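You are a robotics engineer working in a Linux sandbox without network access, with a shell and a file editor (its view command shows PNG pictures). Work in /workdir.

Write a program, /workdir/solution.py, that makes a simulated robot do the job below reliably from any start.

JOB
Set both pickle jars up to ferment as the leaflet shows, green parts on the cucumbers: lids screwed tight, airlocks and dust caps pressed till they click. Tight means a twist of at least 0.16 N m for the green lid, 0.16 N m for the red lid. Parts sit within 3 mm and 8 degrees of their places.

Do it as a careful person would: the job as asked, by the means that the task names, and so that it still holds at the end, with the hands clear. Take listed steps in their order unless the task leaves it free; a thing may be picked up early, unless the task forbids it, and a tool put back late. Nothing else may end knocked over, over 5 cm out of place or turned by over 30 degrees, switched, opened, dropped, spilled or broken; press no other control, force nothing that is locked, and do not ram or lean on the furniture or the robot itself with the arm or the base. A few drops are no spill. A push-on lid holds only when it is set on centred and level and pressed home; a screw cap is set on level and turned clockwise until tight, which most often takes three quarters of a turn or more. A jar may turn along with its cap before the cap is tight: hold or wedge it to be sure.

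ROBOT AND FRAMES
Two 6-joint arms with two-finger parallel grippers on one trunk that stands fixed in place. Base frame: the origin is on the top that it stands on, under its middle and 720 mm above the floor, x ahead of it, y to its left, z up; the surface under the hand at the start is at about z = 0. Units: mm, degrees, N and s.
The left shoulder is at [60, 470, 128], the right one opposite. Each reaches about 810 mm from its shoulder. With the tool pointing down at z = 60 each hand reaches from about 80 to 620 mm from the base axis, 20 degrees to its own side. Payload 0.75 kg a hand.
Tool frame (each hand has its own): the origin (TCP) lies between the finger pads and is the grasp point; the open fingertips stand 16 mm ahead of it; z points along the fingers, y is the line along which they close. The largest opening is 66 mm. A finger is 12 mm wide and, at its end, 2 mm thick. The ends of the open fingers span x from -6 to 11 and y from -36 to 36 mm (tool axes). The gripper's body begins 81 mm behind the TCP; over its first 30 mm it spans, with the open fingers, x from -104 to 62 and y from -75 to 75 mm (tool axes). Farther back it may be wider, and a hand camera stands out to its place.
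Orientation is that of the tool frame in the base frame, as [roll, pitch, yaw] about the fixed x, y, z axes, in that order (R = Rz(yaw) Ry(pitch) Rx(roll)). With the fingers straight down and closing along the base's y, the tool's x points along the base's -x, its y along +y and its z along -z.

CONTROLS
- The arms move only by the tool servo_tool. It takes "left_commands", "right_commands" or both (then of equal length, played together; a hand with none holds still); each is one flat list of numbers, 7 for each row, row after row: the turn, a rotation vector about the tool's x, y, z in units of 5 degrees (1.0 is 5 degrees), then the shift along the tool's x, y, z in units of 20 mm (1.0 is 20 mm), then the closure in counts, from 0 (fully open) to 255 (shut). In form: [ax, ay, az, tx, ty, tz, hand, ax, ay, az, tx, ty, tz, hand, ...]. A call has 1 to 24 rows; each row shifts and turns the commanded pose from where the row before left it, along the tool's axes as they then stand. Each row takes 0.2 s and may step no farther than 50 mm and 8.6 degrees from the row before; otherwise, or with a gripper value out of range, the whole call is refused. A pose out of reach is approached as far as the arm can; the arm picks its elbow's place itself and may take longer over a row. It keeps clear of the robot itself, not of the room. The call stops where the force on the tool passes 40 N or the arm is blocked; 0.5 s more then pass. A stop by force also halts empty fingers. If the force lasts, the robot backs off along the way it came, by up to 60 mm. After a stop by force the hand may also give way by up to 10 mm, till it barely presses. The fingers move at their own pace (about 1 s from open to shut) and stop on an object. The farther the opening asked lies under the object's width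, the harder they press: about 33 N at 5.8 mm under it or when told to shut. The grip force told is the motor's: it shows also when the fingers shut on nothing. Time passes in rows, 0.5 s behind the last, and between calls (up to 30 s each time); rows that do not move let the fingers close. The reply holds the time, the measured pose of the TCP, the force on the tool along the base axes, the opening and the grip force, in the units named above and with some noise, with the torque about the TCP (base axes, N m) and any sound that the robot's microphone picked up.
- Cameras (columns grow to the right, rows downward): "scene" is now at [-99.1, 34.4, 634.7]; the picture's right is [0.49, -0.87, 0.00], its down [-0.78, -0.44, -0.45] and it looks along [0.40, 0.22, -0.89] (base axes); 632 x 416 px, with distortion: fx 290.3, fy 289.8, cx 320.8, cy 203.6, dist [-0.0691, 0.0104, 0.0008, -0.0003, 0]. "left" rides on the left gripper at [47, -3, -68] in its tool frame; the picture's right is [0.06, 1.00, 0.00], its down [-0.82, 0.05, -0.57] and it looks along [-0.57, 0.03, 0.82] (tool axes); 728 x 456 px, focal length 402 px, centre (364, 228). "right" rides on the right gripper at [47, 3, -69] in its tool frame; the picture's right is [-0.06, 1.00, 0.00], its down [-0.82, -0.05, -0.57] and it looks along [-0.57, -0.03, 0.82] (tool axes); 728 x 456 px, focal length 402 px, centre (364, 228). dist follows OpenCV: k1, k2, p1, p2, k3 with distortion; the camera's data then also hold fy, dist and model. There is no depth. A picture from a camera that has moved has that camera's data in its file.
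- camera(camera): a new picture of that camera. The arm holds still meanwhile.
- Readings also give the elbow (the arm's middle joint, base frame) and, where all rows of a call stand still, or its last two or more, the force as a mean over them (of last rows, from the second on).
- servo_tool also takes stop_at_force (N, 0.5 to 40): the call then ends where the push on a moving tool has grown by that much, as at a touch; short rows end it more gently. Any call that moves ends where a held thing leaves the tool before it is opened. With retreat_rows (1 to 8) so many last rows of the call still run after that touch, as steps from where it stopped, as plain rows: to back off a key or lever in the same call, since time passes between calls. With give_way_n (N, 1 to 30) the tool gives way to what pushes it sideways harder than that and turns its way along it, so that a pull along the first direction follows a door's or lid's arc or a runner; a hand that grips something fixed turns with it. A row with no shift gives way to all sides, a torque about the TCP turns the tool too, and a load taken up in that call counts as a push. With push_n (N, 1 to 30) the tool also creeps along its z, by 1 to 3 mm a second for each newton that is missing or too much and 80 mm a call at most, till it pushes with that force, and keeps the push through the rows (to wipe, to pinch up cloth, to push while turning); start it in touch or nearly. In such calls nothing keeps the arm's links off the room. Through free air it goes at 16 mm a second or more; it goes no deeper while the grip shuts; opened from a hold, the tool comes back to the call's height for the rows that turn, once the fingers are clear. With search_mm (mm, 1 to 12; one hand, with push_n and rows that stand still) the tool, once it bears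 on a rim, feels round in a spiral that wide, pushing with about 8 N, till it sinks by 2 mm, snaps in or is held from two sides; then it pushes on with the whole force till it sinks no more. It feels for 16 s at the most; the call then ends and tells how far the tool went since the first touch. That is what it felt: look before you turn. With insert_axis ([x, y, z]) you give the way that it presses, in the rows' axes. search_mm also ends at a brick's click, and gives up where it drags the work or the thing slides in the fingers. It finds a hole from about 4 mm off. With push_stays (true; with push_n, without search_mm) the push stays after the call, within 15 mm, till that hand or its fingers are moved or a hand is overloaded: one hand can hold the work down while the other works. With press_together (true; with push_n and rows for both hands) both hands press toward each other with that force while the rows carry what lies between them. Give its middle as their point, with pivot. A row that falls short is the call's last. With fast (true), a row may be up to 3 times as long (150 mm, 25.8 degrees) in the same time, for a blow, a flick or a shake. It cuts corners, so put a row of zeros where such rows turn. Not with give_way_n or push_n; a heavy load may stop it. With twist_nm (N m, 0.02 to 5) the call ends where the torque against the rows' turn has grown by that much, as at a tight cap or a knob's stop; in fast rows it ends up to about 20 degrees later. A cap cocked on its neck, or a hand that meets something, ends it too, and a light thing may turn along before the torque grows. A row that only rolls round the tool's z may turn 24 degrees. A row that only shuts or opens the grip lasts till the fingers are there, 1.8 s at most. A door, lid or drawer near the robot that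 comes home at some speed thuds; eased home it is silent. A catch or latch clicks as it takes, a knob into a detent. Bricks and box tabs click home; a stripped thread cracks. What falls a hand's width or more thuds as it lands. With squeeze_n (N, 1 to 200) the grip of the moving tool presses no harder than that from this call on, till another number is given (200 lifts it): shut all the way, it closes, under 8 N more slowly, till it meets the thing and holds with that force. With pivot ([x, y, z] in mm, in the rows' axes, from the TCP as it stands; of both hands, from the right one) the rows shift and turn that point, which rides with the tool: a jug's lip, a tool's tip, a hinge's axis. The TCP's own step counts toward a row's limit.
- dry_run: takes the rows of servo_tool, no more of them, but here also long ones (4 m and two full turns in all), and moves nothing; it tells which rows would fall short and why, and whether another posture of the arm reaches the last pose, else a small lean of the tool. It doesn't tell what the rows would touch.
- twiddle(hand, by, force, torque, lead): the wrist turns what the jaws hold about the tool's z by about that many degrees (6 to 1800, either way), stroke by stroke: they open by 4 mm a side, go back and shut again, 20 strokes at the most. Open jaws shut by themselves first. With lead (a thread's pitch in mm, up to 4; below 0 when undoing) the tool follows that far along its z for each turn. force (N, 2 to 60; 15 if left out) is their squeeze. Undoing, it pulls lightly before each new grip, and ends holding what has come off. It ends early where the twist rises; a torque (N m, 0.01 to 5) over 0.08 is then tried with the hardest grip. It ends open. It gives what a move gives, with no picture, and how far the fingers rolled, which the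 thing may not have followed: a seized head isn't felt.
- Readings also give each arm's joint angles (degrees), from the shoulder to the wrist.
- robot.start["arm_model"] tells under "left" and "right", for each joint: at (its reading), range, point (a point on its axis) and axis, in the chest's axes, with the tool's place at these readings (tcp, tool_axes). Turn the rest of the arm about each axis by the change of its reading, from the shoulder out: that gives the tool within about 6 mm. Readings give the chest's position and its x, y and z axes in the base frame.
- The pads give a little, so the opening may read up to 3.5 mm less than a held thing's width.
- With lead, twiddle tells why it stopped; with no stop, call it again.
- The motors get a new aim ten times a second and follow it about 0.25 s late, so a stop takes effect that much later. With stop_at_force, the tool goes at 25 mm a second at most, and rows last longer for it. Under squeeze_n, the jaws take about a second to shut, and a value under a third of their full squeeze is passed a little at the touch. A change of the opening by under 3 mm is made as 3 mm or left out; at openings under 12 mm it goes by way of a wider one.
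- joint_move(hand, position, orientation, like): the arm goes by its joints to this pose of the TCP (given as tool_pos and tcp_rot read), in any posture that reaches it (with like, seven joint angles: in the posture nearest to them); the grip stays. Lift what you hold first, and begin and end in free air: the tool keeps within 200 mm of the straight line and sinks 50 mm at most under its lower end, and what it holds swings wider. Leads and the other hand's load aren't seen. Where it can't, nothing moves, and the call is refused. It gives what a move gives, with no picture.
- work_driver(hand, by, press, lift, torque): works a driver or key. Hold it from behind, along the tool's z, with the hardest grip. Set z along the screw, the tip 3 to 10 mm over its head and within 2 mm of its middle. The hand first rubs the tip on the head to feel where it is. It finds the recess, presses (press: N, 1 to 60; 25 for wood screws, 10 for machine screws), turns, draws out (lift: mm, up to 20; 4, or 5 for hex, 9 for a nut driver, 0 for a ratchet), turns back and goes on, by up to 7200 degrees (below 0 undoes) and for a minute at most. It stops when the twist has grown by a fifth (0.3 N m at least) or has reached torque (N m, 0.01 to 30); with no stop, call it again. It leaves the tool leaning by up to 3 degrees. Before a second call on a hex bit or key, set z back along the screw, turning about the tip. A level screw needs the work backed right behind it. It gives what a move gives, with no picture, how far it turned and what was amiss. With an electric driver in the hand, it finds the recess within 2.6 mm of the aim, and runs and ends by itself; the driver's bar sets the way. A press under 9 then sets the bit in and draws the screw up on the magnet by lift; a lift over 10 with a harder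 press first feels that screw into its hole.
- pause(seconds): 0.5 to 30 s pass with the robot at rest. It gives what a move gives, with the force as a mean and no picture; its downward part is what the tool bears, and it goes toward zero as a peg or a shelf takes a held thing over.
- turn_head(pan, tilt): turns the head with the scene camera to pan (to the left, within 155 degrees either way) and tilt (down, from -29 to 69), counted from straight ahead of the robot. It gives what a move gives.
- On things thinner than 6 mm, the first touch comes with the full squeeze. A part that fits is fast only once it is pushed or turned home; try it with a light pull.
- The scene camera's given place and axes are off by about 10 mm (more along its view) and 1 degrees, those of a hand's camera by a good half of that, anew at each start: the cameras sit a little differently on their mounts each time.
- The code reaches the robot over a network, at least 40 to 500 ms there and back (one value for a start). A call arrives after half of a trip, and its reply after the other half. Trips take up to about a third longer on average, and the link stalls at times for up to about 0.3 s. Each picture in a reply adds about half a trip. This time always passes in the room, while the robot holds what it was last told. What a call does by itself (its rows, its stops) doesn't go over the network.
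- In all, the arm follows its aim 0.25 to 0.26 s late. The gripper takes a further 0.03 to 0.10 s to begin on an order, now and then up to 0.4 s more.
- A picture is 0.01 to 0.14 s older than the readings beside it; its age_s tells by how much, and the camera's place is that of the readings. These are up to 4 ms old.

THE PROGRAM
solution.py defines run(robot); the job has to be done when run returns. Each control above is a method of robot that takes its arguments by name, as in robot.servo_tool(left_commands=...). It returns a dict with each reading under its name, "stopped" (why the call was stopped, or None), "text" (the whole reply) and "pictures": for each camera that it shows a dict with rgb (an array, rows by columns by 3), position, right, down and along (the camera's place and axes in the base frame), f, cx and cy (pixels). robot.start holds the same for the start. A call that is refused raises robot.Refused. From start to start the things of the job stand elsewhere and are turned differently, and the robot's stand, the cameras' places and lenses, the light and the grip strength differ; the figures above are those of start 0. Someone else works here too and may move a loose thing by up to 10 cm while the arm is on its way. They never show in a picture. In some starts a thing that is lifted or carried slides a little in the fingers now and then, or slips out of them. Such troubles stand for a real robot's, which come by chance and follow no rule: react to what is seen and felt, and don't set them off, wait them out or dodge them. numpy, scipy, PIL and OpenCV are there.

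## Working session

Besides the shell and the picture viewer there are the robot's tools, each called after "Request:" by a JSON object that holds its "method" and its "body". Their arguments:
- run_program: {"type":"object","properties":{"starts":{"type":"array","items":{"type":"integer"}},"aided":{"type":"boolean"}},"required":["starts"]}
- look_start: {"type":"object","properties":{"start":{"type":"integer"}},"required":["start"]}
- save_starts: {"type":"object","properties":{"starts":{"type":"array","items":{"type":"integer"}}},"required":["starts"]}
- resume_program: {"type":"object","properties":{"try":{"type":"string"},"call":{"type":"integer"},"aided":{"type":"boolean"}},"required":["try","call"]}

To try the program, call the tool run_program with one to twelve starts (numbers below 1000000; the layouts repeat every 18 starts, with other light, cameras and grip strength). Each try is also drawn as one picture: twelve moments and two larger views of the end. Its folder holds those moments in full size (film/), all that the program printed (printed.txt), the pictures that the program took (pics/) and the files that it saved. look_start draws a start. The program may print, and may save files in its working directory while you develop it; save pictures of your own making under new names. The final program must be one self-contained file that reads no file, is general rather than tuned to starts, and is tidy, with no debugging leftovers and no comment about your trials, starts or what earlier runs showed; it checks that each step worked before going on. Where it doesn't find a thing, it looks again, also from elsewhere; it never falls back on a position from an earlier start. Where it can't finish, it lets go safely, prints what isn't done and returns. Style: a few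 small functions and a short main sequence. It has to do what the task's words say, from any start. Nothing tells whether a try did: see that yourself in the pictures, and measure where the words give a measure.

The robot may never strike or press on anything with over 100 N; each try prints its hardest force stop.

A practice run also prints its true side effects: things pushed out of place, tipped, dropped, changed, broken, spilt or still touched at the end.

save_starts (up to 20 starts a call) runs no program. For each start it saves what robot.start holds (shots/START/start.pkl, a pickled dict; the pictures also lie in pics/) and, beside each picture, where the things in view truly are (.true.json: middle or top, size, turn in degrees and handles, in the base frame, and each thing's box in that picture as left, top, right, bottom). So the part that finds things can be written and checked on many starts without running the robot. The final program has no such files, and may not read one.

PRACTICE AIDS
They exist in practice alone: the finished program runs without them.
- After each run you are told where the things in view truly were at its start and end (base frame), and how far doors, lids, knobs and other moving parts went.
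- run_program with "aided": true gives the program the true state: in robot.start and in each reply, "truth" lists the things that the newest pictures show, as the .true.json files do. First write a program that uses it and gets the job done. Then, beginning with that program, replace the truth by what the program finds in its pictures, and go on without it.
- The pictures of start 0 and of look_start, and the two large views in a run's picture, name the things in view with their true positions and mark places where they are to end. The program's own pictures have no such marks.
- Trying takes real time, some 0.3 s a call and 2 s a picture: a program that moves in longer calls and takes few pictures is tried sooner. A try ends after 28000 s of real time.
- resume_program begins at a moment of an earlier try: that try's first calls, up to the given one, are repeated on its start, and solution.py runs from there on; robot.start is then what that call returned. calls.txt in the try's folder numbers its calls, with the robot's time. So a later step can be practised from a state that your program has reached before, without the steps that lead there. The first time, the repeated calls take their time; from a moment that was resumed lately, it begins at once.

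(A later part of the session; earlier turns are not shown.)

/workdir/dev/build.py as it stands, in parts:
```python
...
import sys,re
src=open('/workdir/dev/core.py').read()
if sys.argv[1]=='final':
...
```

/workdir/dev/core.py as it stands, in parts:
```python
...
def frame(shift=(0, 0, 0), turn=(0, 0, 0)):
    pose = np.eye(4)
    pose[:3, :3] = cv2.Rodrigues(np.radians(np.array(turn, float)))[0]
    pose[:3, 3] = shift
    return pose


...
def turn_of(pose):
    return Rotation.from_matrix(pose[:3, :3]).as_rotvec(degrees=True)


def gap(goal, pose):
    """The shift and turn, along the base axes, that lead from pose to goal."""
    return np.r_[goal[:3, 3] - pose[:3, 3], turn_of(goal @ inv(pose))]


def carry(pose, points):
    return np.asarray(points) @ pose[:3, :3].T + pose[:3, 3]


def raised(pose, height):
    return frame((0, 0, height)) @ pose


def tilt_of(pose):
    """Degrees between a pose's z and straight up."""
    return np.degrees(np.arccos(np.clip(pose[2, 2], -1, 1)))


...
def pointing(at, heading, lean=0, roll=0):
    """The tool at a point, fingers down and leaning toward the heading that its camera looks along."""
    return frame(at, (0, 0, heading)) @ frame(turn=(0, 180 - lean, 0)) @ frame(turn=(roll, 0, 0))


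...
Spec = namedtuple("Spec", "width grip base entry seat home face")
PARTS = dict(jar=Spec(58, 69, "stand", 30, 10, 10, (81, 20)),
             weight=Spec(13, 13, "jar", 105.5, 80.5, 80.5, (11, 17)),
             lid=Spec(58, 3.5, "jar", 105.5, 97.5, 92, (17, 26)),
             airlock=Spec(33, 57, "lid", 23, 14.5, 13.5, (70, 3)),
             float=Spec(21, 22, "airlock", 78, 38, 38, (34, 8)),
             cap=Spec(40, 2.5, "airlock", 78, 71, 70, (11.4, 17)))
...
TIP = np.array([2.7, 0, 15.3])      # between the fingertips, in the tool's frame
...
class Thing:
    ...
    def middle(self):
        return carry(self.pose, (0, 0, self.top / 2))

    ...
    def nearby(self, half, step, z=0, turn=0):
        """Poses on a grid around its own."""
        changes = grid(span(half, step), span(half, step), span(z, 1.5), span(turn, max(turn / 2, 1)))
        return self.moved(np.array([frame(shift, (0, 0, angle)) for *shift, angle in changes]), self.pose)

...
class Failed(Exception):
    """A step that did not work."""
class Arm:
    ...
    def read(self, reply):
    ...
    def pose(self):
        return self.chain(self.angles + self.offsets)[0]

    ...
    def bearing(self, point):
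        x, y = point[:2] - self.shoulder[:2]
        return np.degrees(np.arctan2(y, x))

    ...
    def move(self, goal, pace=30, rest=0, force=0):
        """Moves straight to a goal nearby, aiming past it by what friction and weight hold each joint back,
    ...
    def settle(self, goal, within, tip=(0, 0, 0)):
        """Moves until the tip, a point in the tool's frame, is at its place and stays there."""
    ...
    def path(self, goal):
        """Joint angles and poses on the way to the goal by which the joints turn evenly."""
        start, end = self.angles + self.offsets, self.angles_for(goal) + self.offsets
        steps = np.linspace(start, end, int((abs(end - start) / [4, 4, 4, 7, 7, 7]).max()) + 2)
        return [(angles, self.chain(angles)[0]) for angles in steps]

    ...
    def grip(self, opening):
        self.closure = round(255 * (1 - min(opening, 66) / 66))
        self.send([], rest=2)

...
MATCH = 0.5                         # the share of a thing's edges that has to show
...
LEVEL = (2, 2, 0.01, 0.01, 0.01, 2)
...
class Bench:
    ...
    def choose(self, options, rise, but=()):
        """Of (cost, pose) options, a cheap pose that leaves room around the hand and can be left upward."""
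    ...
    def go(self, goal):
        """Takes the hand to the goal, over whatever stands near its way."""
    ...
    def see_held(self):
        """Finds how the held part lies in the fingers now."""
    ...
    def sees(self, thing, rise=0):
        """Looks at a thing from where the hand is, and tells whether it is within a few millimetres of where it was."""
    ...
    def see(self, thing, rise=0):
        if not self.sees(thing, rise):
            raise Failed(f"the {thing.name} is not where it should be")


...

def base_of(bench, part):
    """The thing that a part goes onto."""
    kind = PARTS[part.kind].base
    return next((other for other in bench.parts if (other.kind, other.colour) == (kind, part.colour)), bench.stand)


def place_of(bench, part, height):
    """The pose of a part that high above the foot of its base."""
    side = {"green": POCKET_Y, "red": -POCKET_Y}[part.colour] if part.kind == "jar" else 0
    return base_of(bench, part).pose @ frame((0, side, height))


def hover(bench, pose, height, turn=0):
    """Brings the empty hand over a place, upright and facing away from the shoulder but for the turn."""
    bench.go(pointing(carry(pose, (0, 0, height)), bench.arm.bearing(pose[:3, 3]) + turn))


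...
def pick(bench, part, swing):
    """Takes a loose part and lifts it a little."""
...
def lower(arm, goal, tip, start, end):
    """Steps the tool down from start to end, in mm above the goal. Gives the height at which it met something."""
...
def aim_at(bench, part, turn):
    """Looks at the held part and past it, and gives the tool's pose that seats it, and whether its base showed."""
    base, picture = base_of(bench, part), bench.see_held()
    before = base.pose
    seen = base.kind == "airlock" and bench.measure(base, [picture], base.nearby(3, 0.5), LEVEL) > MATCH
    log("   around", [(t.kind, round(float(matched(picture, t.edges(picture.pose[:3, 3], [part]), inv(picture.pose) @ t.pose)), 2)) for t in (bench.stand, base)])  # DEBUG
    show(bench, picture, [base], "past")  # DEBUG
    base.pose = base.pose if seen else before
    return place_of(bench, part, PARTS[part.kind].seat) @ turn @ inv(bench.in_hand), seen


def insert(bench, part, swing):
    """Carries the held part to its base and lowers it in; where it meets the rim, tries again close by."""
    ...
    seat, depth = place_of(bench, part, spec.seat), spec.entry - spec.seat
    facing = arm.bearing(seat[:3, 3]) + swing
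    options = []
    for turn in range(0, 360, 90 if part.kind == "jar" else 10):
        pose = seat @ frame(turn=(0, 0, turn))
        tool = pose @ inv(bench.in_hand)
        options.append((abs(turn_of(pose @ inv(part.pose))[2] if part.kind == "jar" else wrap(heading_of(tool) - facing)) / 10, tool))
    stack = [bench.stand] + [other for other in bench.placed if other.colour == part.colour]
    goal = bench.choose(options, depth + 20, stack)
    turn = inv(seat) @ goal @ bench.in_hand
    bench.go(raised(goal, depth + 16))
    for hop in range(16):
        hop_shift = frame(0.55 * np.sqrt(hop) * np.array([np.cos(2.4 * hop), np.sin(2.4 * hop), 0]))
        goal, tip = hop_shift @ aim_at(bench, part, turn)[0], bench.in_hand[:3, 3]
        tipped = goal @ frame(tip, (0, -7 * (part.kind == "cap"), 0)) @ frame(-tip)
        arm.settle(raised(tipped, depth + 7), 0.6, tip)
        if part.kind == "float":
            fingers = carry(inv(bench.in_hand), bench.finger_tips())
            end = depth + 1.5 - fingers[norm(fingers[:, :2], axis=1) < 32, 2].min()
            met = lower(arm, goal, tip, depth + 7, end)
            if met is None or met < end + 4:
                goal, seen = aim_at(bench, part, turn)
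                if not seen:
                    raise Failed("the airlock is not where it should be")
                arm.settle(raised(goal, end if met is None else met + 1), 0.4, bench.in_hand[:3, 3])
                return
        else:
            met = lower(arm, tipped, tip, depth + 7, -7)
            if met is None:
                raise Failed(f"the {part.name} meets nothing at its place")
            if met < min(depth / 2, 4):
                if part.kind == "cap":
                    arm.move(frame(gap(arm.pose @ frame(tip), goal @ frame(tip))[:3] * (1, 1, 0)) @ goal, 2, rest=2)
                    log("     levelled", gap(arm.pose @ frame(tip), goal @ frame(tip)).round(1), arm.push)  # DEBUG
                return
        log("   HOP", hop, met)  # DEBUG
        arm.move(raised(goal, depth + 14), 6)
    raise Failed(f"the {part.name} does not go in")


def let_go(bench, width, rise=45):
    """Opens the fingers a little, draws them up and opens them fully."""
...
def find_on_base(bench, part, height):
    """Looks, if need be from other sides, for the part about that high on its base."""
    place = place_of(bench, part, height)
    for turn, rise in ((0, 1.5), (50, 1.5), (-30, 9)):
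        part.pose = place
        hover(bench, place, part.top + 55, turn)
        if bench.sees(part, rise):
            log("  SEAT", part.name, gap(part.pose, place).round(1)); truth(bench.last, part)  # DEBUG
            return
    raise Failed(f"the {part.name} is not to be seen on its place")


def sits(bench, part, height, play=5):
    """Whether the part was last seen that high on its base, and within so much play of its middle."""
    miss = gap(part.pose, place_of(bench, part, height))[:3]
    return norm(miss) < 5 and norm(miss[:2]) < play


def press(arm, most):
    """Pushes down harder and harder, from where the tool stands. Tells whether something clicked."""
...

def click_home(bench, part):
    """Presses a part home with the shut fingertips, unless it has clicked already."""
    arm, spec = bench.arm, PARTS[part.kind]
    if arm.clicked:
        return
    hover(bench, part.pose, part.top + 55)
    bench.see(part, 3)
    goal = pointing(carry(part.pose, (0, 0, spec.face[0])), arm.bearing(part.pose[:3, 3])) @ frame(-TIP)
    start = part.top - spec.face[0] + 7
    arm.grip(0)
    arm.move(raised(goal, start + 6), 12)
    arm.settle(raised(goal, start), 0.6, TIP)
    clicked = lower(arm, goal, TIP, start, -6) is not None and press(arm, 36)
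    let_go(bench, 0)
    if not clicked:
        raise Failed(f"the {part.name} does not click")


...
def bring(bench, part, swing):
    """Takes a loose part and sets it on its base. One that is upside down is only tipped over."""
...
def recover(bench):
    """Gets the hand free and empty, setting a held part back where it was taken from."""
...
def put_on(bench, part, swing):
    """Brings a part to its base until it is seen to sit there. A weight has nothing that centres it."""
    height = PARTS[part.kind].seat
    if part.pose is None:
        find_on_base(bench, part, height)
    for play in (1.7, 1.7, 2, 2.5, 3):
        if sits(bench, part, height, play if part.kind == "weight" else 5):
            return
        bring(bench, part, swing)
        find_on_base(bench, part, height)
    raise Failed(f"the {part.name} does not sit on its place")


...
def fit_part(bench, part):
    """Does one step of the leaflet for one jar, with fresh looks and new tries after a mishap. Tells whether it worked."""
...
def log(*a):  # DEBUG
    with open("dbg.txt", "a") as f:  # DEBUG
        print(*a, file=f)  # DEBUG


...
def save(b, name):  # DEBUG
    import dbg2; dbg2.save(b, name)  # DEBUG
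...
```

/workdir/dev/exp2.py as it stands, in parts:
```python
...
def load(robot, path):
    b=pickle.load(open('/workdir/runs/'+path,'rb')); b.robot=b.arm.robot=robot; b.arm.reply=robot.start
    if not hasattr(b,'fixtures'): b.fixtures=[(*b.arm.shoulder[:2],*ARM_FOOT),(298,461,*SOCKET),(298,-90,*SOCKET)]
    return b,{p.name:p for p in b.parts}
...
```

```bash
cd /workdir; cat > /tmp/past.py <<'E'
import sys,glob,re,numpy as np,collections
np.set_printoptions(precision=1,suppress=True,linewidth=220)
for d in sorted(glob.glob(f'/workdir/runs/{sys.argv[1]}_*')):
    T=open(d+'/dbg.txt').read(); out=[]
    for blk in T.split('=== STEP ')[1:]:
        col,kind=blk.split()[:2]
        if kind not in ('float','cap'): continue
        b=np.arctan2((240 if col=='green' else 130)-470,330-60); R=np.array([[np.cos(b),np.sin(b)],[-np.sin(b),np.cos(b)]])
        ms=re.findall(r'measure \w+ airlock \[(.*?)\] \[(.*?)\]\n   around',blk)[:2 if kind=='float' else 1]
        s=col[0]+kind[0]+' '+' '.join('%.1f,%.1f(%s)'%(*R@np.array(a.split(),float)[:2],m[1:4].strip()) for a,m in ms)
        m=re.findall(r'SEAT \w+ float \[(.*?)\]',blk)
        if m: s+=' off %.1f,%.1f'%tuple(R@np.array(m[0].split(),float)[:2])
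        out.append(s)
    print(d[-3:],' | '.join(out))
E
python /tmp/past.py 044; grep -n "" runs/044_start200/dbg.txt | grep "=== STEP" | tail -5; grep -n " 8[0-9][0-9]\.\| 9[0-9][0-9]\." runs/044_start200/calls.txt | head -3; head -3 runs/044_start200/calls.txt
```

```text
200 gf 0.3,0.1(.93) -0.2,0.1(.87) off -0.2,-0.8 | rf -0.7,-0.4(.93) 0.4,0.5(.93) off 1.5,-0.7 | gc 0.6,0.6(.84) | rc 0.1,0.3(.78)
201 gf -0.0,-0.2(.83) 0.3,0.0(.7) off 0.5,0.8 | rf -0.8,-0.2(.92) 0.2,0.1(.79) off -1.7,2.0 | gc -0.3,0.1(.68) | rc 0.0,-0.1(.79)
202 gf -0.2,0.0(.86) -0.1,-0.0(.87) off 0.0,-0.4 | rf -0.5,-0.1(.91) 0.1,0.3(.94) off -0.4,1.1 | gc 0.1,-0.0(.64) | rc 0.1,0.3(.78)
203 gf 0.0,-0.1(.9) 0.4,-0.1(.91) off -0.2,0.5 | rf -0.3,-0.3(.95) 0.2,0.0(.83) off 0.6,-0.6 | gc 0.0,0.1(.83) | rc -0.1,-0.0(.84)
204 gf 0.1,0.1(.93) -0.0,0.0(.84) off -0.3,-1.3 | rf -0.7,-0.4(.92) 0.0,0.1(.96) off -0.2,-0.3 | gc -0.1,0.2(.73) | rc 0.0,0.1(.82)
205 gf -0.0,0.2(.89) 0.2,0.1(.8) off -0.5,-3.0 | rf -0.4,-0.0(.88) 0.4,0.5(.88) off 0.6,-1.1 | gc 0.0,0.4(.71) | rc -0.2,0.2(.71)
206 gf 0.2,-0.2(.91) -0.2,0.1(.91) off -0.6,0.9 | rf -0.9,0.1(.95) 0.1,-0.1(.95) off -2.1,-1.2 | gc -0.1,-0.5(.89) | rc -0.1,-0.3(.83)
207 gf 0.2,0.3(.89) -0.2,-0.1(.85) off 0.0,-1.7 | rf -0.3,0.2(.95) 0.3,-0.5(.9) off 1.6,-1.8 | gc -0.2,-0.1(.7) | rc 0.0,-0.1(.75)
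208 gf -0.4,0.1(.91) 0.1,-0.0(.86) off -1.4,0.8 | rf -0.6,-0.1(.94) 0.2,0.2(.94) off 1.5,-0.4 | gc 0.0,0.2(.74) | rc -0.5,-0.1(.71)
209 gf 0.3,-0.1(.89) -0.1,0.2(.81) off 0.1,-0.8 | rf -0.7,0.2(.88) 0.2,0.0(.92) off 0.5,-0.2 | gc 0.1,0.4(.74) | rc -0.1,0.3(.64)
210 gf -0.0,-0.0(.87) -0.0,-0.0(.73) off -0.5,-0.0 | rf -0.6,-0.0(.91) 0.6,-0.3(.75) off 0.4,0.2 | gc 0.0,-0.1(.71) | rc -0.1,0.2(.71)
211 gf 0.3,-0.0(.88) -0.0,-0.1(.85) off 0.8,2.8 | rf -0.5,-0.2(.94) 0.2,-0.0(.93) off -0.5,0.0 | gc -0.0,-0.0(.76) | rc 0.3,0.0(.82)
472:=== STEP red airlock time 806.6
512:=== STEP green float time 883.2
553:=== STEP red float time 953.2
597:=== STEP green cap time 1027.0
1011:=== STEP red cap time 1648.2
620:620 800.1 s servo_tool
621:621 801.0 s joint_move
622:622 802.5 s servo_tool
1 0.8 s joint_move
2 4.8 s servo_tool
3 5.7 s servo_tool
```

```bash
cd /workdir
python - <<'E'
import re
p='/workdir/dev/core.py'; s=open(p).read()
def rep(a,b):
    global s
    assert s.count(a)==1,(s.count(a),a); s=s.replace(a,b)
rep('''base.nearby(3, 0.5), LEVEL) > MATCH''','''base.nearby(1.5, 0.5), LEVEL) > MATCH''')
rep('''    goal = bench.choose(options, depth + 20, stack)
    turn = inv(seat) @ goal @ bench.in_hand
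    bench.go(raised(goal, depth + 16))
    for hop in range(16):
        hop_shift = frame(0.55 * np.sqrt(hop) * np.array([np.cos(2.4 * hop), np.sin(2.4 * hop), 0]))
        goal, tip = hop_shift @ aim_at(bench, part, turn)[0], bench.in_hand[:3, 3]
        tipped = goal @ frame(tip, (0, -7 * (part.kind == "cap"), 0)) @ frame(-tip)
''','''    planned = bench.choose(options, depth + 20, stack)
    turn = inv(seat) @ planned @ bench.in_hand
    bench.go(raised(planned, depth + 16))
    for back, aside in HOPS:
        goal, tip = aim_at(bench, part, turn)[0], bench.in_hand[:3, 3]
        if norm(gap(goal, planned)[3:]) > 20:
            raise Failed(f"the {part.name} has turned in the fingers")
        shift = np.cross((0, 0, back + AIM_SHORT.get(part.kind, 0)), goal[:3, 1]) + aside * goal[:3, 1]
        tipped = frame(shift) @ goal @ frame(tip, (0, -7 * (part.kind == "cap"), 0)) @ frame(-tip)
''')
rep('''            met = lower(arm, goal, tip, depth + 7, end)
''','''            met = lower(arm, tipped, tip, depth + 7, end)
''')
rep('''log("   HOP", hop, met)''','''log("   HOP", back, aside, met)''')
rep('''def base_of(bench, part):''','''# A push makes the soft arm slide outward, and a cap is tipped so that its near edge goes over the rim first:
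# so these parts are aimed that much short of the middle. Then come the further shifts to try, back and aside.
AIM_SHORT = dict(lid=0.6, airlock=0.2, cap=1)
HOPS = [(0, 0), (0.5, 0), (0, 0.8), (0, -0.8), (-0.9, 0), (1.3, 0), (-1.5, 0)]


def base_of(bench, part):''')
rep('''        if bench.sees(part, rise):
''','''        if bench.sees(part, rise):
            if part.kind == "float":
                bench.sees(base_of(bench, part), rise)
                place = place_of(bench, part, height)  # DEBUG
''')
rep('''def click_home(bench, part):
    """Presses a part home with the shut fingertips, unless it has clicked already."""
    arm, spec = bench.arm, PARTS[part.kind]
    if arm.clicked:
        return
    hover(bench, part.pose, part.top + 55)
    bench.see(part, 3)
    goal = pointing(carry(part.pose, (0, 0, spec.face[0])), arm.bearing(part.pose[:3, 3])) @ frame(-TIP)
    start = part.top - spec.face[0] + 7
    arm.grip(0)
    arm.move(raised(goal, start + 6), 12)
    arm.settle(raised(goal, start), 0.6, TIP)
    clicked = lower(arm, goal, TIP, start, -6) is not None and press(arm, 36)
    let_go(bench, 0)
    if not clicked:
        raise Failed(f"the {part.name} does not click")
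''','''def touch(arm, part):
    """From above it, sets the shut fingertips on the middle of a part. Tells whether they met it."""
    face = PARTS[part.kind].face[0]
    goal, start = pointing(carry(part.pose, (0, 0, face)), arm.bearing(part.pose[:3, 3])) @ frame(-TIP), part.top - face + 7
    arm.grip(0)
    arm.move(raised(goal, start + 6), 12)
    arm.settle(raised(goal, start), 0.6, TIP)
    return lower(arm, goal, TIP, start, -6) is not None


def click_home(bench, part):
    """Presses a part home, unless it has clicked already."""
    if bench.arm.clicked:
        return
    hover(bench, part.pose, part.top + 55)
    bench.see(part, 3)
    clicked = touch(bench.arm, part) and press(bench.arm, 36)
    let_go(bench, 0)
    if not clicked:
        raise Failed(f"the {part.name} does not click")


def centre(bench, part):
    """Draws the float, which hangs loose on the airlock's tube, to the middle."""
    arm, way = bench.arm, gap(base_of(bench, part).pose, part.pose)[:3] * (1, 1, 0)
    if touch(arm, part):
        start = arm.pose  # DEBUG
        arm.settle(frame(way) @ raised(arm.pose, -0.5), 0.5, TIP)
        log("   DRAG", way.round(1), gap(arm.pose @ frame(TIP), start @ frame(TIP))[:3].round(1), arm.push)  # DEBUG
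    let_go(bench, 0)
''')
rep('''    """Brings a part to its base until it is seen to sit there. A weight has nothing that centres it."""''','''    """Brings a part to its base until it is seen to sit there. A weight and a float have nothing that centres them."""''')
rep('''    for play in (1.7, 1.7, 2, 2.5, 3):
        if sits(bench, part, height, play if part.kind == "weight" else 5):
            return
        bring(bench, part, swing)
''','''    for play in (1.7, 1.7, 1.7, 2, 2.5, 3):
        if sits(bench, part, height, play if part.kind in ("weight", "float") else 5):
            return
        if part.kind == "float" and sits(bench, part, height):
            centre(bench, part)
        else:
            bring(bench, part, swing)
''')
open(p,'w').write(s)
E
cat > dev/exp4.py <<'E'
import pickle, dbg2, core, time
from core import *
from exp2 import load
def off(b,p): return gap(p.pose,place_of(b,p,38))[:3].round(1)
def flo(robot):
    b,P=load(robot,'044_start200/state_green_float.pkl'); arm=b.arm
    for name in ('green float','red float'):
        p=P[name]; log('=== STEP',name); fit_part(b,p); base=base_of(b,p)
        for want in ((2.8,0),(0,0),(0,2.8),(0,0),(-2.8,0),(0,0),(0,-2.8),(0,0)):
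            base.pose=frame((*want,0))@base.pose; o=gap(p.pose,base.pose)[:2].round(1); keep=frame((-want[0],-want[1],0))@base.pose
            centre(b,p); base.pose=keep
            find_on_base(b,p,38); log('RESULT want',want,'was off by',o,'now at',off(b,p))
    save(b,'caps')
E
cat > solution.py <<'E'
import sys; sys.path.insert(0,'/workdir/dev')
from exp4 import flo as run
E
grep -n " 883\.[0-9] s" runs/044_start200/calls.txt; python -c "
import sys; sys.path.insert(0,'/workdir/dev')
from core import *
g=pointing((0,0,0),0); print(g[:3,:3].round(1), np.cross((0,0,1),g[:3,1]))"
```

```text
692:692 883.2 s servo_tool
693:693 883.3 s camera
[[-1.  0.  0.]
 [ 0.  1.  0.]
 [-0.  0. -1.]] [-1.  0.  0.]
```

```bash
cd /workdir; cat solution.py; grep -n "AIM_SHORT\|HOPS\|def centre\|def touch" dev/core.py; python -c "
import sys; sys.path.insert(0,'/workdir/dev')
import exp4"
```

```text
import sys; sys.path.insert(0,'/workdir/dev')
from exp4 import flo as run
894:AIM_SHORT = dict(lid=0.6, airlock=0.2, cap=1)
895:HOPS = [(0, 0), (0.5, 0), (0, 0.8), (0, -0.8), (-0.9, 0), (1.3, 0), (-1.5, 0)]
988:    for back, aside in HOPS:
992:        shift = np.cross((0, 0, back + AIM_SHORT.get(part.kind, 0)), goal[:3, 1]) + aside * goal[:3, 1]
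1064:def touch(arm, part):
1086:def centre(bench, part):
```

Request:
{"method": "resume_program", "body": {"try": "044_start200", "call": 692, "aided": true}}

```text
start 200: the program ran to its end; ended at 1495 s after 560 calls; force stops 0; side effects: none; picture: runs/045_start200/film.png
truly, at the start (base frame, mm): cucumber jar middle [320.0, 365.0, 65.0], turned -90.0 degrees; pickle weight middle [225.0, 255.0, 24.0], turned -90.0 degrees; airlock float middle [220.0, 503.0, 29.0], turned -90.0 degrees; onion jar middle [320.0, 5.0, 65.0], turned -90.0 degrees; pickle weight middle [225.0, 115.0, 24.0], turned -90.0 degrees; airlock float middle [220.0, -133.0, 29.0], turned -90.0 degrees; green lid middle [226.0, 345.0, 24.0], turned -90.0 degrees; green airlock middle [295.0, 460.0, 51.0], turned -90.0 degrees; green dust cap middle [220.0, 433.0, 18.0], turned -90.0 degrees; red lid middle [226.0, 25.0, 24.0], turned -90.0 degrees; red airlock middle [295.0, -90.0, 51.0], turned -90.0 degrees; red dust cap middle [220.0, -63.0, 18.0], turned -90.0 degrees; teal gym shorts middle [409.0, -324.0, 34.0], its own corners (two of the hem, then the upper outer ends) [[363.0, -314.0, 1.0], [372.0, -443.0, 1.0], [476.0, -442.0, 5.0], [502.0, -294.0, 2.0]], the middle of its top edge [429.0, -400.0, 1.0], 18% lying open; pickling leaflet middle [555.0, 435.0, 133.0], turned -90.0 degrees; jar stand middle [330.0, 185.0, 27.0], turned -90.0 degrees; pickling board middle [300.0, 185.0, 11.0], turned -90.0 degrees
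truly, at the end (base frame, mm): cucumber jar middle [330.0, 239.0, 75.0], turned -93.0 degrees; airlock float middle [330.0, 239.0, 182.0], turned -149.0 degrees; onion jar middle [329.0, 129.0, 75.0], turned -93.0 degrees; airlock float middle [329.0, 128.0, 182.0], turned -68.0 degrees; green lid middle [330.0, 239.0, 126.0], turned 119.0 degrees; green airlock middle [330.0, 239.0, 166.0], turned -130.0 degrees; green dust cap middle [220.0, 433.0, 18.0], turned -90.0 degrees; red lid middle [329.0, 129.0, 126.0], turned 145.0 degrees; red airlock middle [329.0, 129.0, 166.0], turned -70.0 degrees; red dust cap middle [220.0, -63.0, 18.0], turned -90.0 degrees; teal gym shorts middle [409.0, -324.0, 34.0], its own corners (two of the hem, then the upper outer ends) [[363.0, -314.0, 1.0], [372.0, -443.0, 1.0], [476.0, -442.0, 5.0], [502.0, -294.0, 2.0]], the middle of its top edge [429.0, -400.0, 1.0], 18% lying open; jar stand middle [330.0, 184.0, 27.0], turned -91.0 degrees; pickling board middle [300.0, 185.0, 11.0], turned -90.0 degrees; pickling leaflet middle [555.0, 435.0, 133.0], turned -90.0 degrees
```

```bash
cd /workdir; grep "STEP\|DRAG\|RESULT\|TRUTH\|MISHAP\|HOP" runs/045_start200/dbg.txt | sed "s/('jar'.*('float'/('float'/; s/('lid'.*('airlock'/('airlock'/" | cut -c1-150; grep -B12 -A3 "DRAG" runs/045_start200/dbg.txt | sed -n 1,34p | cut -c1-110
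```

```text
=== STEP green float
    TRUTH [('float', [332.0, 239.0, 182.0], -150.0, 0), ('airlock', [330.0, 240.0, 166.0], -131.0, 0)]
   DRAG [-1.7  0.5 -0. ] [-1.5  0.9  0.2] 3.34
    TRUTH [('float', [331.0, 239.0, 182.0], -150.0, 0), ('airlock', [330.0, 240.0, 166.0], -131.0, 0)]
   DRAG [ 2.   0.3 -0. ] [ 2.6 -0.   0.2] -0.17
    TRUTH [('float', [333.0, 239.0, 182.0], -150.0, 0), ('airlock', [330.0, 240.0, 166.0], -131.0, 0)]
RESULT want (2.8, 0) was off by [-2.  -0.3] now at [ 2.7 -0.8 -1.4]
   DRAG [-2.7  0.8 -0. ] [-2.3  0.5  0.1] 1.22
    TRUTH [('float', [332.0, 239.0, 182.0], -150.0, 0), ('airlock', [330.0, 240.0, 166.0], -131.0, 0)]
RESULT want (0, 0) was off by [ 2.7 -0.8] now at [ 1.6 -0.4 -0.9]
   DRAG [-1.6  3.2 -0. ] [-2.  3. -0.] 6.17
    TRUTH [('float', [331.0, 241.0, 182.0], -150.0, 0), ('airlock', [330.0, 240.0, 166.0], -131.0, 0)]
RESULT want (0, 2.8) was off by [ 1.6 -3.2] now at [ 0.8  0.8 -1.2]
   DRAG [-0.8 -0.8 -0. ] [-0.3 -0.7 -0.2] 10.81
    TRUTH [('float', [331.0, 240.0, 182.0], -150.0, 0), ('airlock', [330.0, 239.0, 166.0], -131.0, 0)]
RESULT want (0, 0) was off by [0.8 0.8] now at [ 0.9  0.3 -0.8]
   DRAG [-3.7 -0.3 -0. ] [-3.7 -0.1  0. ] 3.04
    TRUTH [('float', [329.0, 239.0, 182.0], -150.0, 0), ('airlock', [330.0, 239.0, 166.0], -130.0, 0)]
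RESULT want (-2.8, 0) was off by [3.7 0.3] now at [-1.5 -0.  -0.8]
   DRAG [ 1.5  0.  -0. ] [ 0.9 -0.1  0.1] 5.4
    TRUTH [('float', [329.0, 239.0, 182.0], -149.0, 0), ('airlock', [330.0, 239.0, 166.0], -130.0, 0)]
RESULT want (0, 0) was off by [-1.5 -0. ] now at [-1.  -0.1 -1.1]
   DRAG [ 1.  -2.7 -0. ] [ 1.  -2.9  0.3] -0.48
    TRUTH [('float', [331.0, 238.0, 182.0], -149.0, 0), ('airlock', [330.0, 239.0, 166.0], -130.0, 0)]
RESULT want (0, -2.8) was off by [-1.   2.7] now at [ 0.4 -1.9 -1.3]
   DRAG [-0.4  1.9 -0. ] [-0.5  1.6  0. ] -0.67
    TRUTH [('float', [330.0, 239.0, 182.0], -149.0, 0), ('airlock', [330.0, 239.0, 166.0], -130.0, 0)]
RESULT want (0, 0) was off by [ 0.4 -1.9] now at [-0.1 -0.5 -1.1]
=== STEP red float
    TRUTH [('float', [330.0, 129.0, 182.0], -69.0, 0), ('airlock', [329.0, 130.0, 166.0], -70.0, 0)]
   DRAG [ 1.7  0.6 -0. ] [2.  0.2 0. ] 1.13
    TRUTH [('float', [330.0, 129.0, 182.0], -69.0, 0), ('airlock', [329.0, 130.0, 166.0], -70.0, 0)]
RESULT want (2.8, 0) was off by [-1.7 -0.6] now at [ 1.1 -0.4 -0.7]
   DRAG [-1.1  0.4 -0. ] [-0.7  0.9 -0. ] 0.69
    TRUTH [('float', [329.0, 130.0, 182.0], -70.0, 0), ('airlock', [329.0, 130.0, 166.0], -70.0, 0)]
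RESULT want (0, 0) was off by [ 1.1 -0.4] now at [ 0.3  0.1 -0.3]
   DRAG [-0.3  2.7 -0. ] [-0.7  2.   0.3] -1.52
    TRUTH [('float', [329.0, 131.0, 182.0], -69.0, 0), ('airlock', [329.0, 130.0, 166.0], -70.0, 0)]
RESULT want (0, 2.8) was off by [ 0.3 -2.7] now at [ 0.6  1.1 -1.1]
   DRAG [-0.6 -1.1 -0. ] [-0.7 -1.   0.1] 1.71
    TRUTH [('float', [328.0, 132.0, 182.0], -69.0, 0), ('airlock', [329.0, 130.0, 166.0], -70.0, 0)]
RESULT want (0, 0) was off by [0.6 1.1] now at [-0.4  2.1 -0.6]
   DRAG [-2.4 -2.1 -0. ] [-3.9 -2.2  0.2] -2.2
    TRUTH [('float', [327.0, 131.0, 182.0], -68.0, 0), ('airlock', [329.0, 129.0, 166.0], -70.0, 0)]
RESULT want (-2.8, 0) was off by [2.4 2.1] now at [-1.2  1.3 -0.9]
   DRAG [ 1.2 -1.3 -0. ] [ 1.  -1.1  0.1] 0.85
    TRUTH [('float', [328.0, 130.0, 182.0], -68.0, 0), ('airlock', [329.0, 129.0, 166.0], -70.0, 0)]
RESULT want (0, 0) was off by [-1.2  1.3] now at [-1.1  1.2 -0.9]
   DRAG [ 1.1 -4.  -0. ] [ 0.8 -4.1  0.5] -1.99
    TRUTH [('float', [329.0, 127.0, 182.0], -69.0, 0), ('airlock', [329.0, 129.0, 166.0], -70.0, 0)]
RESULT want (0, -2.8) was off by [-1.1  4. ] now at [ 0.  -1.8 -0.6]
   DRAG [ 0.   1.8 -0. ] [ 0.6  1.8 -0.1] 2.64
    TRUTH [('float', [329.0, 128.0, 182.0], -68.0, 0), ('airlock', [329.0, 129.0, 166.0], -70.0, 0)]
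RESULT want (0, 0) was off by [-0.  -1.8] now at [ 0.5 -0.9 -1.2]
=== STEP caps time 1494.3
   AT green float [329.28 232.1  165.22] 1.0
   measure green airlock [-0.36 -0.17 -0.11  0.    0.   -0.11] [0.91]
   AT green airlock [327.59 232.59 128.34] 0.91
  SEAT green float [ 1.7 -0.5 -1.1 -0.  -0.   0.1]
    TRUTH [('jar', [330.0, 240.0, 75.0], -94.0, 0), ('weight', [331.0, 239.0, 114.0], -124.0, 0), ('float', [3
   settle 3 [ 0.51  0.24  0.37 -0.02  0.01 -0.12]
     h 5.1 [ 0.2 -0.6  5.2] 1.7
     h 3.3 [-0.1  0.1  2. ] 1.55
     h 1.4 [0.3 0.9 1.1] 1.93
     h -0.4 [0.7 0.8 0.8] 4.72
     h -2.3 [0.9 0.4 0.8] 12.41
   settle 6 [-0.18 -0.41 -0.7  -0.   -0.01 -0.1 ]
   DRAG [-1.7  0.5 -0. ] [-1.5  0.9  0.2] 3.34
   measure green float [ 0.86 -0.65 -0.48 -0.   -0.   -0.01] [1.]
   AT green float [328.44 231.94 165.86] 1.0
   measure green airlock [ 0.04 -0.4   0.35 -0.   -0.   -0.05] [0.91]
   AT green airlock [327.63 232.2  128.69] 0.91
  SEAT green float [ 0.8 -0.3 -0.8  0.  -0.   0. ]
    TRUTH [('jar', [330.0, 240.0, 75.0], -93.0, 0), ('weight', [331.0, 239.0, 114.0], -124.0, 0), ('float', [3
   settle 6 [ 0.79  0.32  0.53 -0.16  0.   -0.02]
     h 5.1 [ 0.5 -0.9  4.5] 1.76
     h 3.3 [ 0.8 -0.1  3. ] 0.53
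     h 1.4 [0.8 0.1 0.4] 1.79
     h -0.4 [1.  0.  0.4] 3.46
     h -2.3 [0.8 0.1 0.5] 4.66
     h -4.1 [ 1.  -0.1  0.4] 10.73
   settle 4 [-0.57  0.3  -0.7   0.07  0.08 -0.  ]
   DRAG [ 2.   0.3 -0. ] [ 2.6 -0.   0.2] -0.17
   measure green float [ 2.99 -0.48 -1.27  0.   -0.    0.05] [0.98]
   AT green float [330.62 231.72 165.43] 0.98
   measure green airlock [ 0.3   0.35  0.09  0.    0.   -0.18] [0.91]
   AT green airlock [327.93 232.55 128.78] 0.91
  SEAT green float [ 2.7 -0.8 -1.4 -0.  -0.   0.2]
    TRUTH [('jar', [330.0, 240.0, 75.0], -93.0, 0), ('weight', [331.0, 239.0, 114.0], -124.0, 0), ('float', [3
```

```bash
cd /workdir
sed -i 's/arm.settle(frame(way) @ raised(arm.pose, -0.5), 0.5, TIP)/arm.settle(frame(1.2 * way) @ raised(arm.pose, -1), 0.6, TIP)/' dev/core.py
cat >> dev/exp4.py <<'E'
def caps(robot):
    b,P=load(robot,'044_start200/state_green_float.pkl'); arm=b.arm
    for name in ('green cap','red cap'):
        part=P[name]; log('=== STEP',name); spec=PARTS['cap']; base=base_of(b,part); depth=7
        trials=[(x,y) for x in (1,1.6,0.4,2.3,3) for y in (0,0.6,-0.6,0)]+[(-0.4,0),(-0.4,0),(1.3,1.2),(1.3,-1.2)]
        for back,aside in trials:
            if not b.held:
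                hover(b, place_of(b, part, spec.entry), 55); b.see(base,1.5); pick(b,part,0)
                seat=place_of(b,part,spec.seat)
                tool=pointing((0,0,0),arm.bearing(seat[:3,3])); turn=inv(seat)@frame(seat[:3,3],(0,0,turn_of(tool@b.in_hand)[2]))
                planned=seat@turn@inv(b.in_hand); b.go(raised(planned,depth+16))
            goal,tip=aim_at(b,part,turn)[0],b.in_hand[:3,3]
            bk=np.cross((0,0,1),goal[:3,1])
            tipped=frame(back*bk+aside*goal[:3,1])@goal@frame(tip,(0,-7,0))@frame(-tip)
            arm.settle(raised(tipped,depth+7),0.6,tip)
            track=[]; mv=arm.move
            def move(*a,**k):
                mv(*a,**k); g=gap(arm.pose@frame(tip),goal@frame(tip))[:3]; track.append((g@bk,g@goal[:3,1],g[2]))
            arm.move=move; met=lower(arm,tipped,tip,depth+7,-7); del arm.move
            t=np.array(track); near=t[np.argmin(abs(t[:,2]-9.5))]; near2=t[np.argmin(abs(t[:,2]-7.5))]
            log('RESULT',name,back,aside,'at',near.round(1),near2.round(1),'met',None if met is None else round(met,1),'lean',round(180-tilt_of(goal)))
            arm.move(raised(goal,depth+14),6)
            b.see_held()
            if abs(np.degrees(b.in_hand[0,2]))>10: recover(b)
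        if b.held: recover(b)
E
sed -i 's/import flo as/import caps as/' solution.py
```

```text
(no output)
```

Request:
{"method": "resume_program", "body": {"try": "044_start200", "call": 692}}

```text
start 200: the program crashed; ended at 1366 s after 388 calls; force stops 0; side effects: pj cap green is still touched; picture: runs/046_start200/film.png
truly, at the start (base frame, mm): cucumber jar middle [320.0, 365.0, 65.0], turned -90.0 degrees; pickle weight middle [225.0, 255.0, 24.0], turned -90.0 degrees; airlock float middle [220.0, 503.0, 29.0], turned -90.0 degrees; onion jar middle [320.0, 5.0, 65.0], turned -90.0 degrees; pickle weight middle [225.0, 115.0, 24.0], turned -90.0 degrees; airlock float middle [220.0, -133.0, 29.0], turned -90.0 degrees; green lid middle [226.0, 345.0, 24.0], turned -90.0 degrees; green airlock middle [295.0, 460.0, 51.0], turned -90.0 degrees; green dust cap middle [220.0, 433.0, 18.0], turned -90.0 degrees; red lid middle [226.0, 25.0, 24.0], turned -90.0 degrees; red airlock middle [295.0, -90.0, 51.0], turned -90.0 degrees; red dust cap middle [220.0, -63.0, 18.0], turned -90.0 degrees; teal gym shorts middle [409.0, -324.0, 34.0], its own corners (two of the hem, then the upper outer ends) [[363.0, -314.0, 1.0], [372.0, -443.0, 1.0], [476.0, -442.0, 5.0], [502.0, -294.0, 2.0]], the middle of its top edge [429.0, -400.0, 1.0], 18% lying open; pickling leaflet middle [555.0, 435.0, 133.0], turned -90.0 degrees; jar stand middle [330.0, 185.0, 27.0], turned -90.0 degrees; pickling board middle [300.0, 185.0, 11.0], turned -90.0 degrees
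truly, at the end (base frame, mm): cucumber jar middle [330.0, 240.0, 75.0], turned -93.0 degrees; airlock float middle [220.0, 503.0, 29.0], turned -90.0 degrees; onion jar middle [329.0, 130.0, 75.0], turned -93.0 degrees; airlock float middle [220.0, -133.0, 29.0], turned -90.0 degrees; green lid middle [330.0, 240.0, 126.0], turned 119.0 degrees; green airlock middle [330.0, 240.0, 166.0], turned -130.0 degrees; green dust cap middle [331.0, 240.0, 225.0], turned -134.0 degrees; red lid middle [329.0, 130.0, 126.0], turned 145.0 degrees; red airlock middle [329.0, 130.0, 166.0], turned -70.0 degrees; red dust cap middle [220.0, -63.0, 18.0], turned -90.0 degrees; jar stand middle [330.0, 185.0, 27.0], turned -91.0 degrees; teal gym shorts middle [409.0, -324.0, 34.0], its own corners (two of the hem, then the upper outer ends) [[363.0, -314.0, 1.0], [372.0, -443.0, 1.0], [476.0, -442.0, 5.0], [502.0, -294.0, 2.0]], the middle of its top edge [429.0, -400.0, 1.0], 18% lying open; pickling board middle [300.0, 185.0, 11.0], turned -90.0 degrees; pickling leaflet middle [555.0, 435.0, 133.0], turned -90.0 degrees
Traceback (most recent call last):
  File "/workdir/dev/exp4.py", line 25, in caps
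    goal,tip=aim_at(b,part,turn)[0],b.in_hand[:3,3]
             ~~~~~~^^^^^^^^^^^^^
  File "/workdir/dev/core.py", line 967, in aim_at
    seen = base.kind == "airlock" and bench.measure(base, [picture], base.nearby(1.5, 0.5), LEVEL) > MATCH
                                      ~~~~~~~~~~~~~^^^^^^^^^^^^^^^^^^^^^^^^^^^^^^^^^^^^^^^^^^^^^^^
  File "/workdir/dev/core.py", line 701, in measure
    score = sum(picture.support(edges, inv(picture.pose) @ trials, 2).sum(1) for picture, edges in sights(thing.pose))
  File "/workdir/dev/core.py", line 701, in <genexpr>
    score = sum(picture.support(edges, inv(picture.pose) @ trials, 2).sum(1) for picture, edges in sights(thing.pose))
                ~~~~~~~~~~~~~~~^^^^^^^^^^^^^^^^^^^^^^^^^^^^^^^^^^^^^^
  File "/workdir/dev/core.py", line 285, in support
    across, along = (norm(self.sample(smooth, at + d) - self.sample(smooth, at - d), axis=2)
    ^^^^^^^^^^^^^
  File "/workdir/dev/core.py", line 285, in <genexpr>
    across, along = (norm(self.sample(smooth, at + d) - self.sample(smooth, at - d), axis=2)
                          ~~~~~~~~~~~^^^^^^^^^^^^^^^^
  File "/workdir/dev/core.py", line 246, in sample
    values = cv2.remap(image, maps, None, cv2.INTER_LINEAR)
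cv2.error: OpenCV(4.12.0) /io/opencv/modules/imgproc/src/imgwarp.cpp:1703: error: (-215:Assertion failed) !_map1.empty() in function 'remap'
```

```bash
cd /workdir; grep "RESULT\|PICK\|in hand" runs/046_start200/dbg.txt | awk '/in hand/{ih=$0; next} {print $0, ih}' | sed 's/  */ /g; s/RESULT green cap//' | cut -c1-150; tail -3 runs/046_start200/dbg.txt; ls runs/046_start200 | grep "^ov" | tail -3
```

```text
PICK green cap heading -15.0 tilt 0.0 own 0.0 room 12.0 
 1 0 at [ 0.3 -0.4 9.4] [ 0.8 -0.3 7.5] met -0.7 lean 2 in hand [ 2.69 -0.06 21.77] [ 2.3 0.1 -57.2] 39.3
 1 0.6 at [ 0.1 -0.3 9.3] [0.6 0.7 8. ] met 6.2 lean 2 in hand [ 3.45 0. 21.62] [ -2. -0.2 -57.3] 39.3
PICK green cap heading -14.0 tilt 0.0 own 0.0 room 12.0 in hand [ 4.5 -0.09 20.53] [-10.6 -0.2 -56.3] 39.3
 1 -0.6 at [0.2 0.1 9.7] [ 1.1 -0.9 5.9] met -0.5 lean 2 in hand [ 3.06 0.03 17.83] [ 2.2 -0.1 -57.3] 39.4
 1 0 at [-0.2 -0.3 10.2] [ 0.4 -0.3 8.6] met 0.6 lean 1 in hand [ 3.66 0.02 17.82] [ -1.1 -0.2 -57.3] 39.4
 1.6 0 at [ 1.1 -0.7 9. ] [ 0.8 -0.3 8.5] met -1.0 lean 2 in hand [ 3.65 0.02 17.99] [ -1.5 -0.2 -57.3] 39.4
 1.6 0.6 at [ 1.9 -0.5 9.3] [ 1.8 -0.2 8.6] met 1.9 lean 9 in hand [ 4.62 0.02 17.03] [ -9.1 -0.8 -56.6] 39.4
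PICK green cap heading -14.0 tilt 0.0 own 0.0 room 13.0 in hand [ 4.75 -0.03 17.05] [-10.1 -0.8 -56.4] 39.4
 1.6 -0.6 at [ 2.2 -0.7 9.7] [ 2.4 -0.5 7.6] met 1.6 lean 2 in hand [ 2.84 -0.03 18.67] [ 2.2 0.1 -57.3] 40.0
 1.6 0 at [ 1.7 -0.5 7.5] [ 1.7 -0.5 7.5] met -0.1 lean 3 in hand [ 2.79 -0.06 18.29] [ 3.1 0.2 -57.2] 40.0
 0.4 0 at [0.7 0.6 9.6] [ 0.6 -0. 7.3] met 1.7 lean 2 in hand [ 3.54 -0.03 18.26] [ -2.4 0.2 -57.2] 40.0
 0.4 0.6 at [ 0.1 -0. 8.9] [0.4 0.6 6.6] met 1.2 lean 2 in hand [ 3.56 -0.06 18.31] [ -2.4 0.3 -57.2] 40.0
 0.4 -0.6 at [ 0. -0.8 8.7] [ 0.9 -0.9 7.6] met 0.1 lean 3 in hand [ 3.55 -0.07 18.38] [ -2.7 0.3 -57.2] 40.0
PICK green cap heading -13.0 tilt 0.0 own 0.0 room 13.0 in hand [ 4.51 -0.02 17.63] [-11.3 -0.4 -56.2] 40.0
 0.4 0 at [0. 0.5 9.8] [-0.1 -0.7 8.9] met 0.6 lean 2 in hand [ 2.95 -0.02 18.65] [ 2.4 -0.1 -57.2] 40.0
 2.3 0 at [ 3.3 -0.1 9. ] [ 3. -0.1 8.1] met 3.2 lean 2 in hand [ 3.06 -0. 18.53] [ 1.9 -0.1 -57.3] 40.0
 2.3 0.6 at [ 1.9 0.8 10.4] [2.3 0.7 8.4] met 5.1 lean 8 in hand [ 2.31 -0.08 18.11] [ 7.9 0.2 -56.7] 40.0
 2.3 -0.6 at [ 2.7 -1.1 9.7] [ 2.5 -1. 7.7] met 3.9 lean 10 in hand [ 2.16 -0.08 17.79] [ 9.5 0.5 -56.5] 40.0
   measure green cap [ 0.02 -0.04 -0.06 -0.43 -0.25 -0.  ] [0.95]
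   measure green cap [ 0.98 -0.93 -1.38 -5.85 -6.6  -0.07] [0.95]
   in hand [ 2.09 -0.1  17.49] [ 10.4   1.  -56.3] 40.0
ov059_green_airlock_past.jpg
ov060_green_cap_held.jpg
ov061_green_cap_held.jpg
```

```bash
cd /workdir
awk '/=== STEP.*red lid/,/=== STEP.*green airlock/' runs/044_start207/dbg.txt | grep "turn" | tail -8; awk '/=== STEP.*red lid/,/=== STEP.*green airlock/' runs/044_start201/dbg.txt | grep "turn" | tail -6;  awk '/=== STEP.*green lid/,/=== STEP.*red lid/' runs/044_start200/dbg.txt | grep "turn" | tail -10; grep -v "# DEBUG" dev/core.py | awk 'length>120{print NR": "length": "$0}' | cut -c1-170
```

```text
     turn 42.0 0.16 0.21 [-0.1 -1.1 -0.3] -2.75
     turn 38.0 0.22 0.27 [-0.1 -1.2 -0.4] 1.9
     turn 35.0 0.19 0.24 [-0.1 -1.2 -0.4] 3.38
     turn 32.0 0.22 0.27 [-0.  -1.1 -0.5] 3.79
     turn 30.0 0.26 0.31 [ 0.1 -1.  -0.6] 4.6
     turn 28.0 0.24 0.29 [ 0.1 -1.  -0.6] 5.05
     turn 25.0 0.27 0.32 [ 0.2 -1.  -0.7] 5.74
     turn 25.0 0.64 0.69 [ 0.2 -0.9 -0.7] 5.2
     turn 34.0 0.25 0.31 [ 0.1 -0.8 -2.6] 9.47
     turn 31.0 0.2 0.26 [-0.9 -1.3 -2.5] 4.32
     turn 29.0 0.27 0.33 [-0.8 -1.4 -2.6] 7.21
     turn 26.0 0.29 0.35 [-0.9 -1.4 -2.6] 5.52
     turn 24.0 0.23 0.29 [-1.  -1.4 -2.7] 10.83
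     turn 23.0 0.47 0.53 [-1.  -1.2 -3. ] 9.85
     turn 72.0 0.02 0.07 [-0.2 -0.1  0.6] 0.06
     turn 64.0 -0.01 0.04 [-0.2 -0.   0.5] 0.26
     turn 56.0 -0.02 0.03 [-0.2  0.1  0.4] 0.54
     turn 48.0 0.04 0.09 [-0.1  0.2  0.3] 0.58
     turn 41.0 0.13 0.18 [-0.1  0.3  0.2] 0.44
     turn 36.0 0.21 0.26 [ 0.1  0.2 -0. ] 5.69
     turn 34.0 0.25 0.3 [ 0.2  0.2 -0. ] 6.9
     turn 32.0 0.25 0.3 [ 0.3  0.3 -0.1] 6.72
     turn 29.0 0.26 0.31 [ 0.5  0.3 -0. ] 4.35
     turn 27.0 0.26 0.31 [ 0.5  0.4 -0. ] 3.75
94: 122: # that of the rim, of its seat and of its home once screwed or pressed; height and radius of a face that shows its colour.
128: 121: TILTS = dict(jar=[0], weight=[0], lid=[0, 180], airlock=[0, 66, 90, 180], float=[0, 90, 180], cap=[0, 180])     # at rest
196: 126:         return [(x, y, radius, z + slant * radius) for radius, foot, top, side in ((*size, 0)[:4] for size in BULK[self.kind])
419: 126:         self.home, self.limits, points, axes = (np.array(model[key])[self.JOINTS] for key in ("at", "range", "point", "axis"))
498: 137:         return self.headroom(pose) > 0 and (abs(self.angles_for(pose) - self.limits.mean(1)) < np.ptp(self.limits, axis=1) / 2 - 6).all()
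589: 143: SURVEY_VIEWS = [[(-240, -10), (-240, 40), (0, 50), (240, 15), (240, 80)], [(120, -60), (0, 0), (-120, 45), (-320, 20), (320, -40), (120, 100)]]
652: 127:             spread = [1, 1, 3, 3, 3] + [1] * 3 + [0.5] * 3 + [20, 20, 3] * 2 + [0.5] + ([0.4] * 3 + [0.07] * 3) * len(pictures)
661: 134:         trials = np.array([frame((0, 0, z), turn) for *turn, z in grid(span(wide, 0.5), span(wide, 0.5), span(6, 1.5), span(10, 10))])
663: 121:         score = sum(picture.support(edges[::4], inv(trials) @ view, 3).sum(1) for view, (_, edges) in zip(views, sights))
688: 122:         score = sum(picture.support(edges, inv(picture.pose) @ trials, 2).sum(1) for picture, edges in sights(thing.pose))
723: 122:         plan, old = self.plan(pictures, self.board.pose[:3, 3], np.ptp(corners, axis=0)[:2] / 2 + 110, 2), self.stand.pose
761: 125:                     fits = (match, part.pose), (self.measure(part, plan.pictures, part.propped(), FREE, 5) - 0.15, part.pose)
781: 121:                                           + span(20, 2)[:, None, None] * (0, 1, 0))).reshape(21, 2, -1, 2).swapaxes(0, 1)
804: 124:         things = [thing for thing in [self.stand] + self.parts if thing.pose is not None and thing not in (self.held, *but)]
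818: 132:         rated = [(cost - 3 * min(room, 10), k) for k, (cost, pose) in enumerate(options) if (room := self.clearance(pose, but)) > 0]
841: 122:         slid = np.array([raised(tip @ frame((x, 0, 0), (0, pitch, 0)) @ inv(tip) @ part.pose, -drop) for x, drop, pitch in
893: 124:     """(cost, pose) of the ways to take a part. The cheapest keep the hand upright, now and once the part is, and facing."""
901: 123:                     yield max(abs(lean), 180 - tilt_of(tool)) + abs(wrap(heading_of(tool) - facing)) / 15 - 3 * depth, tool
955: 134:         options.append((abs(turn_of(pose @ inv(part.pose))[2] if part.kind == "jar" else wrap(heading_of(tool) - facing)) / 10, tool))
1034: 124:     goal, start = pointing(carry(part.pose, (0, 0, face)), arm.bearing(part.pose[:3, 3])) @ frame(-TIP), part.top - face + 7
1162: 123:     """Does one step of the leaflet for one jar, with fresh looks and new tries after a mishap. Tells whether it worked."""
```

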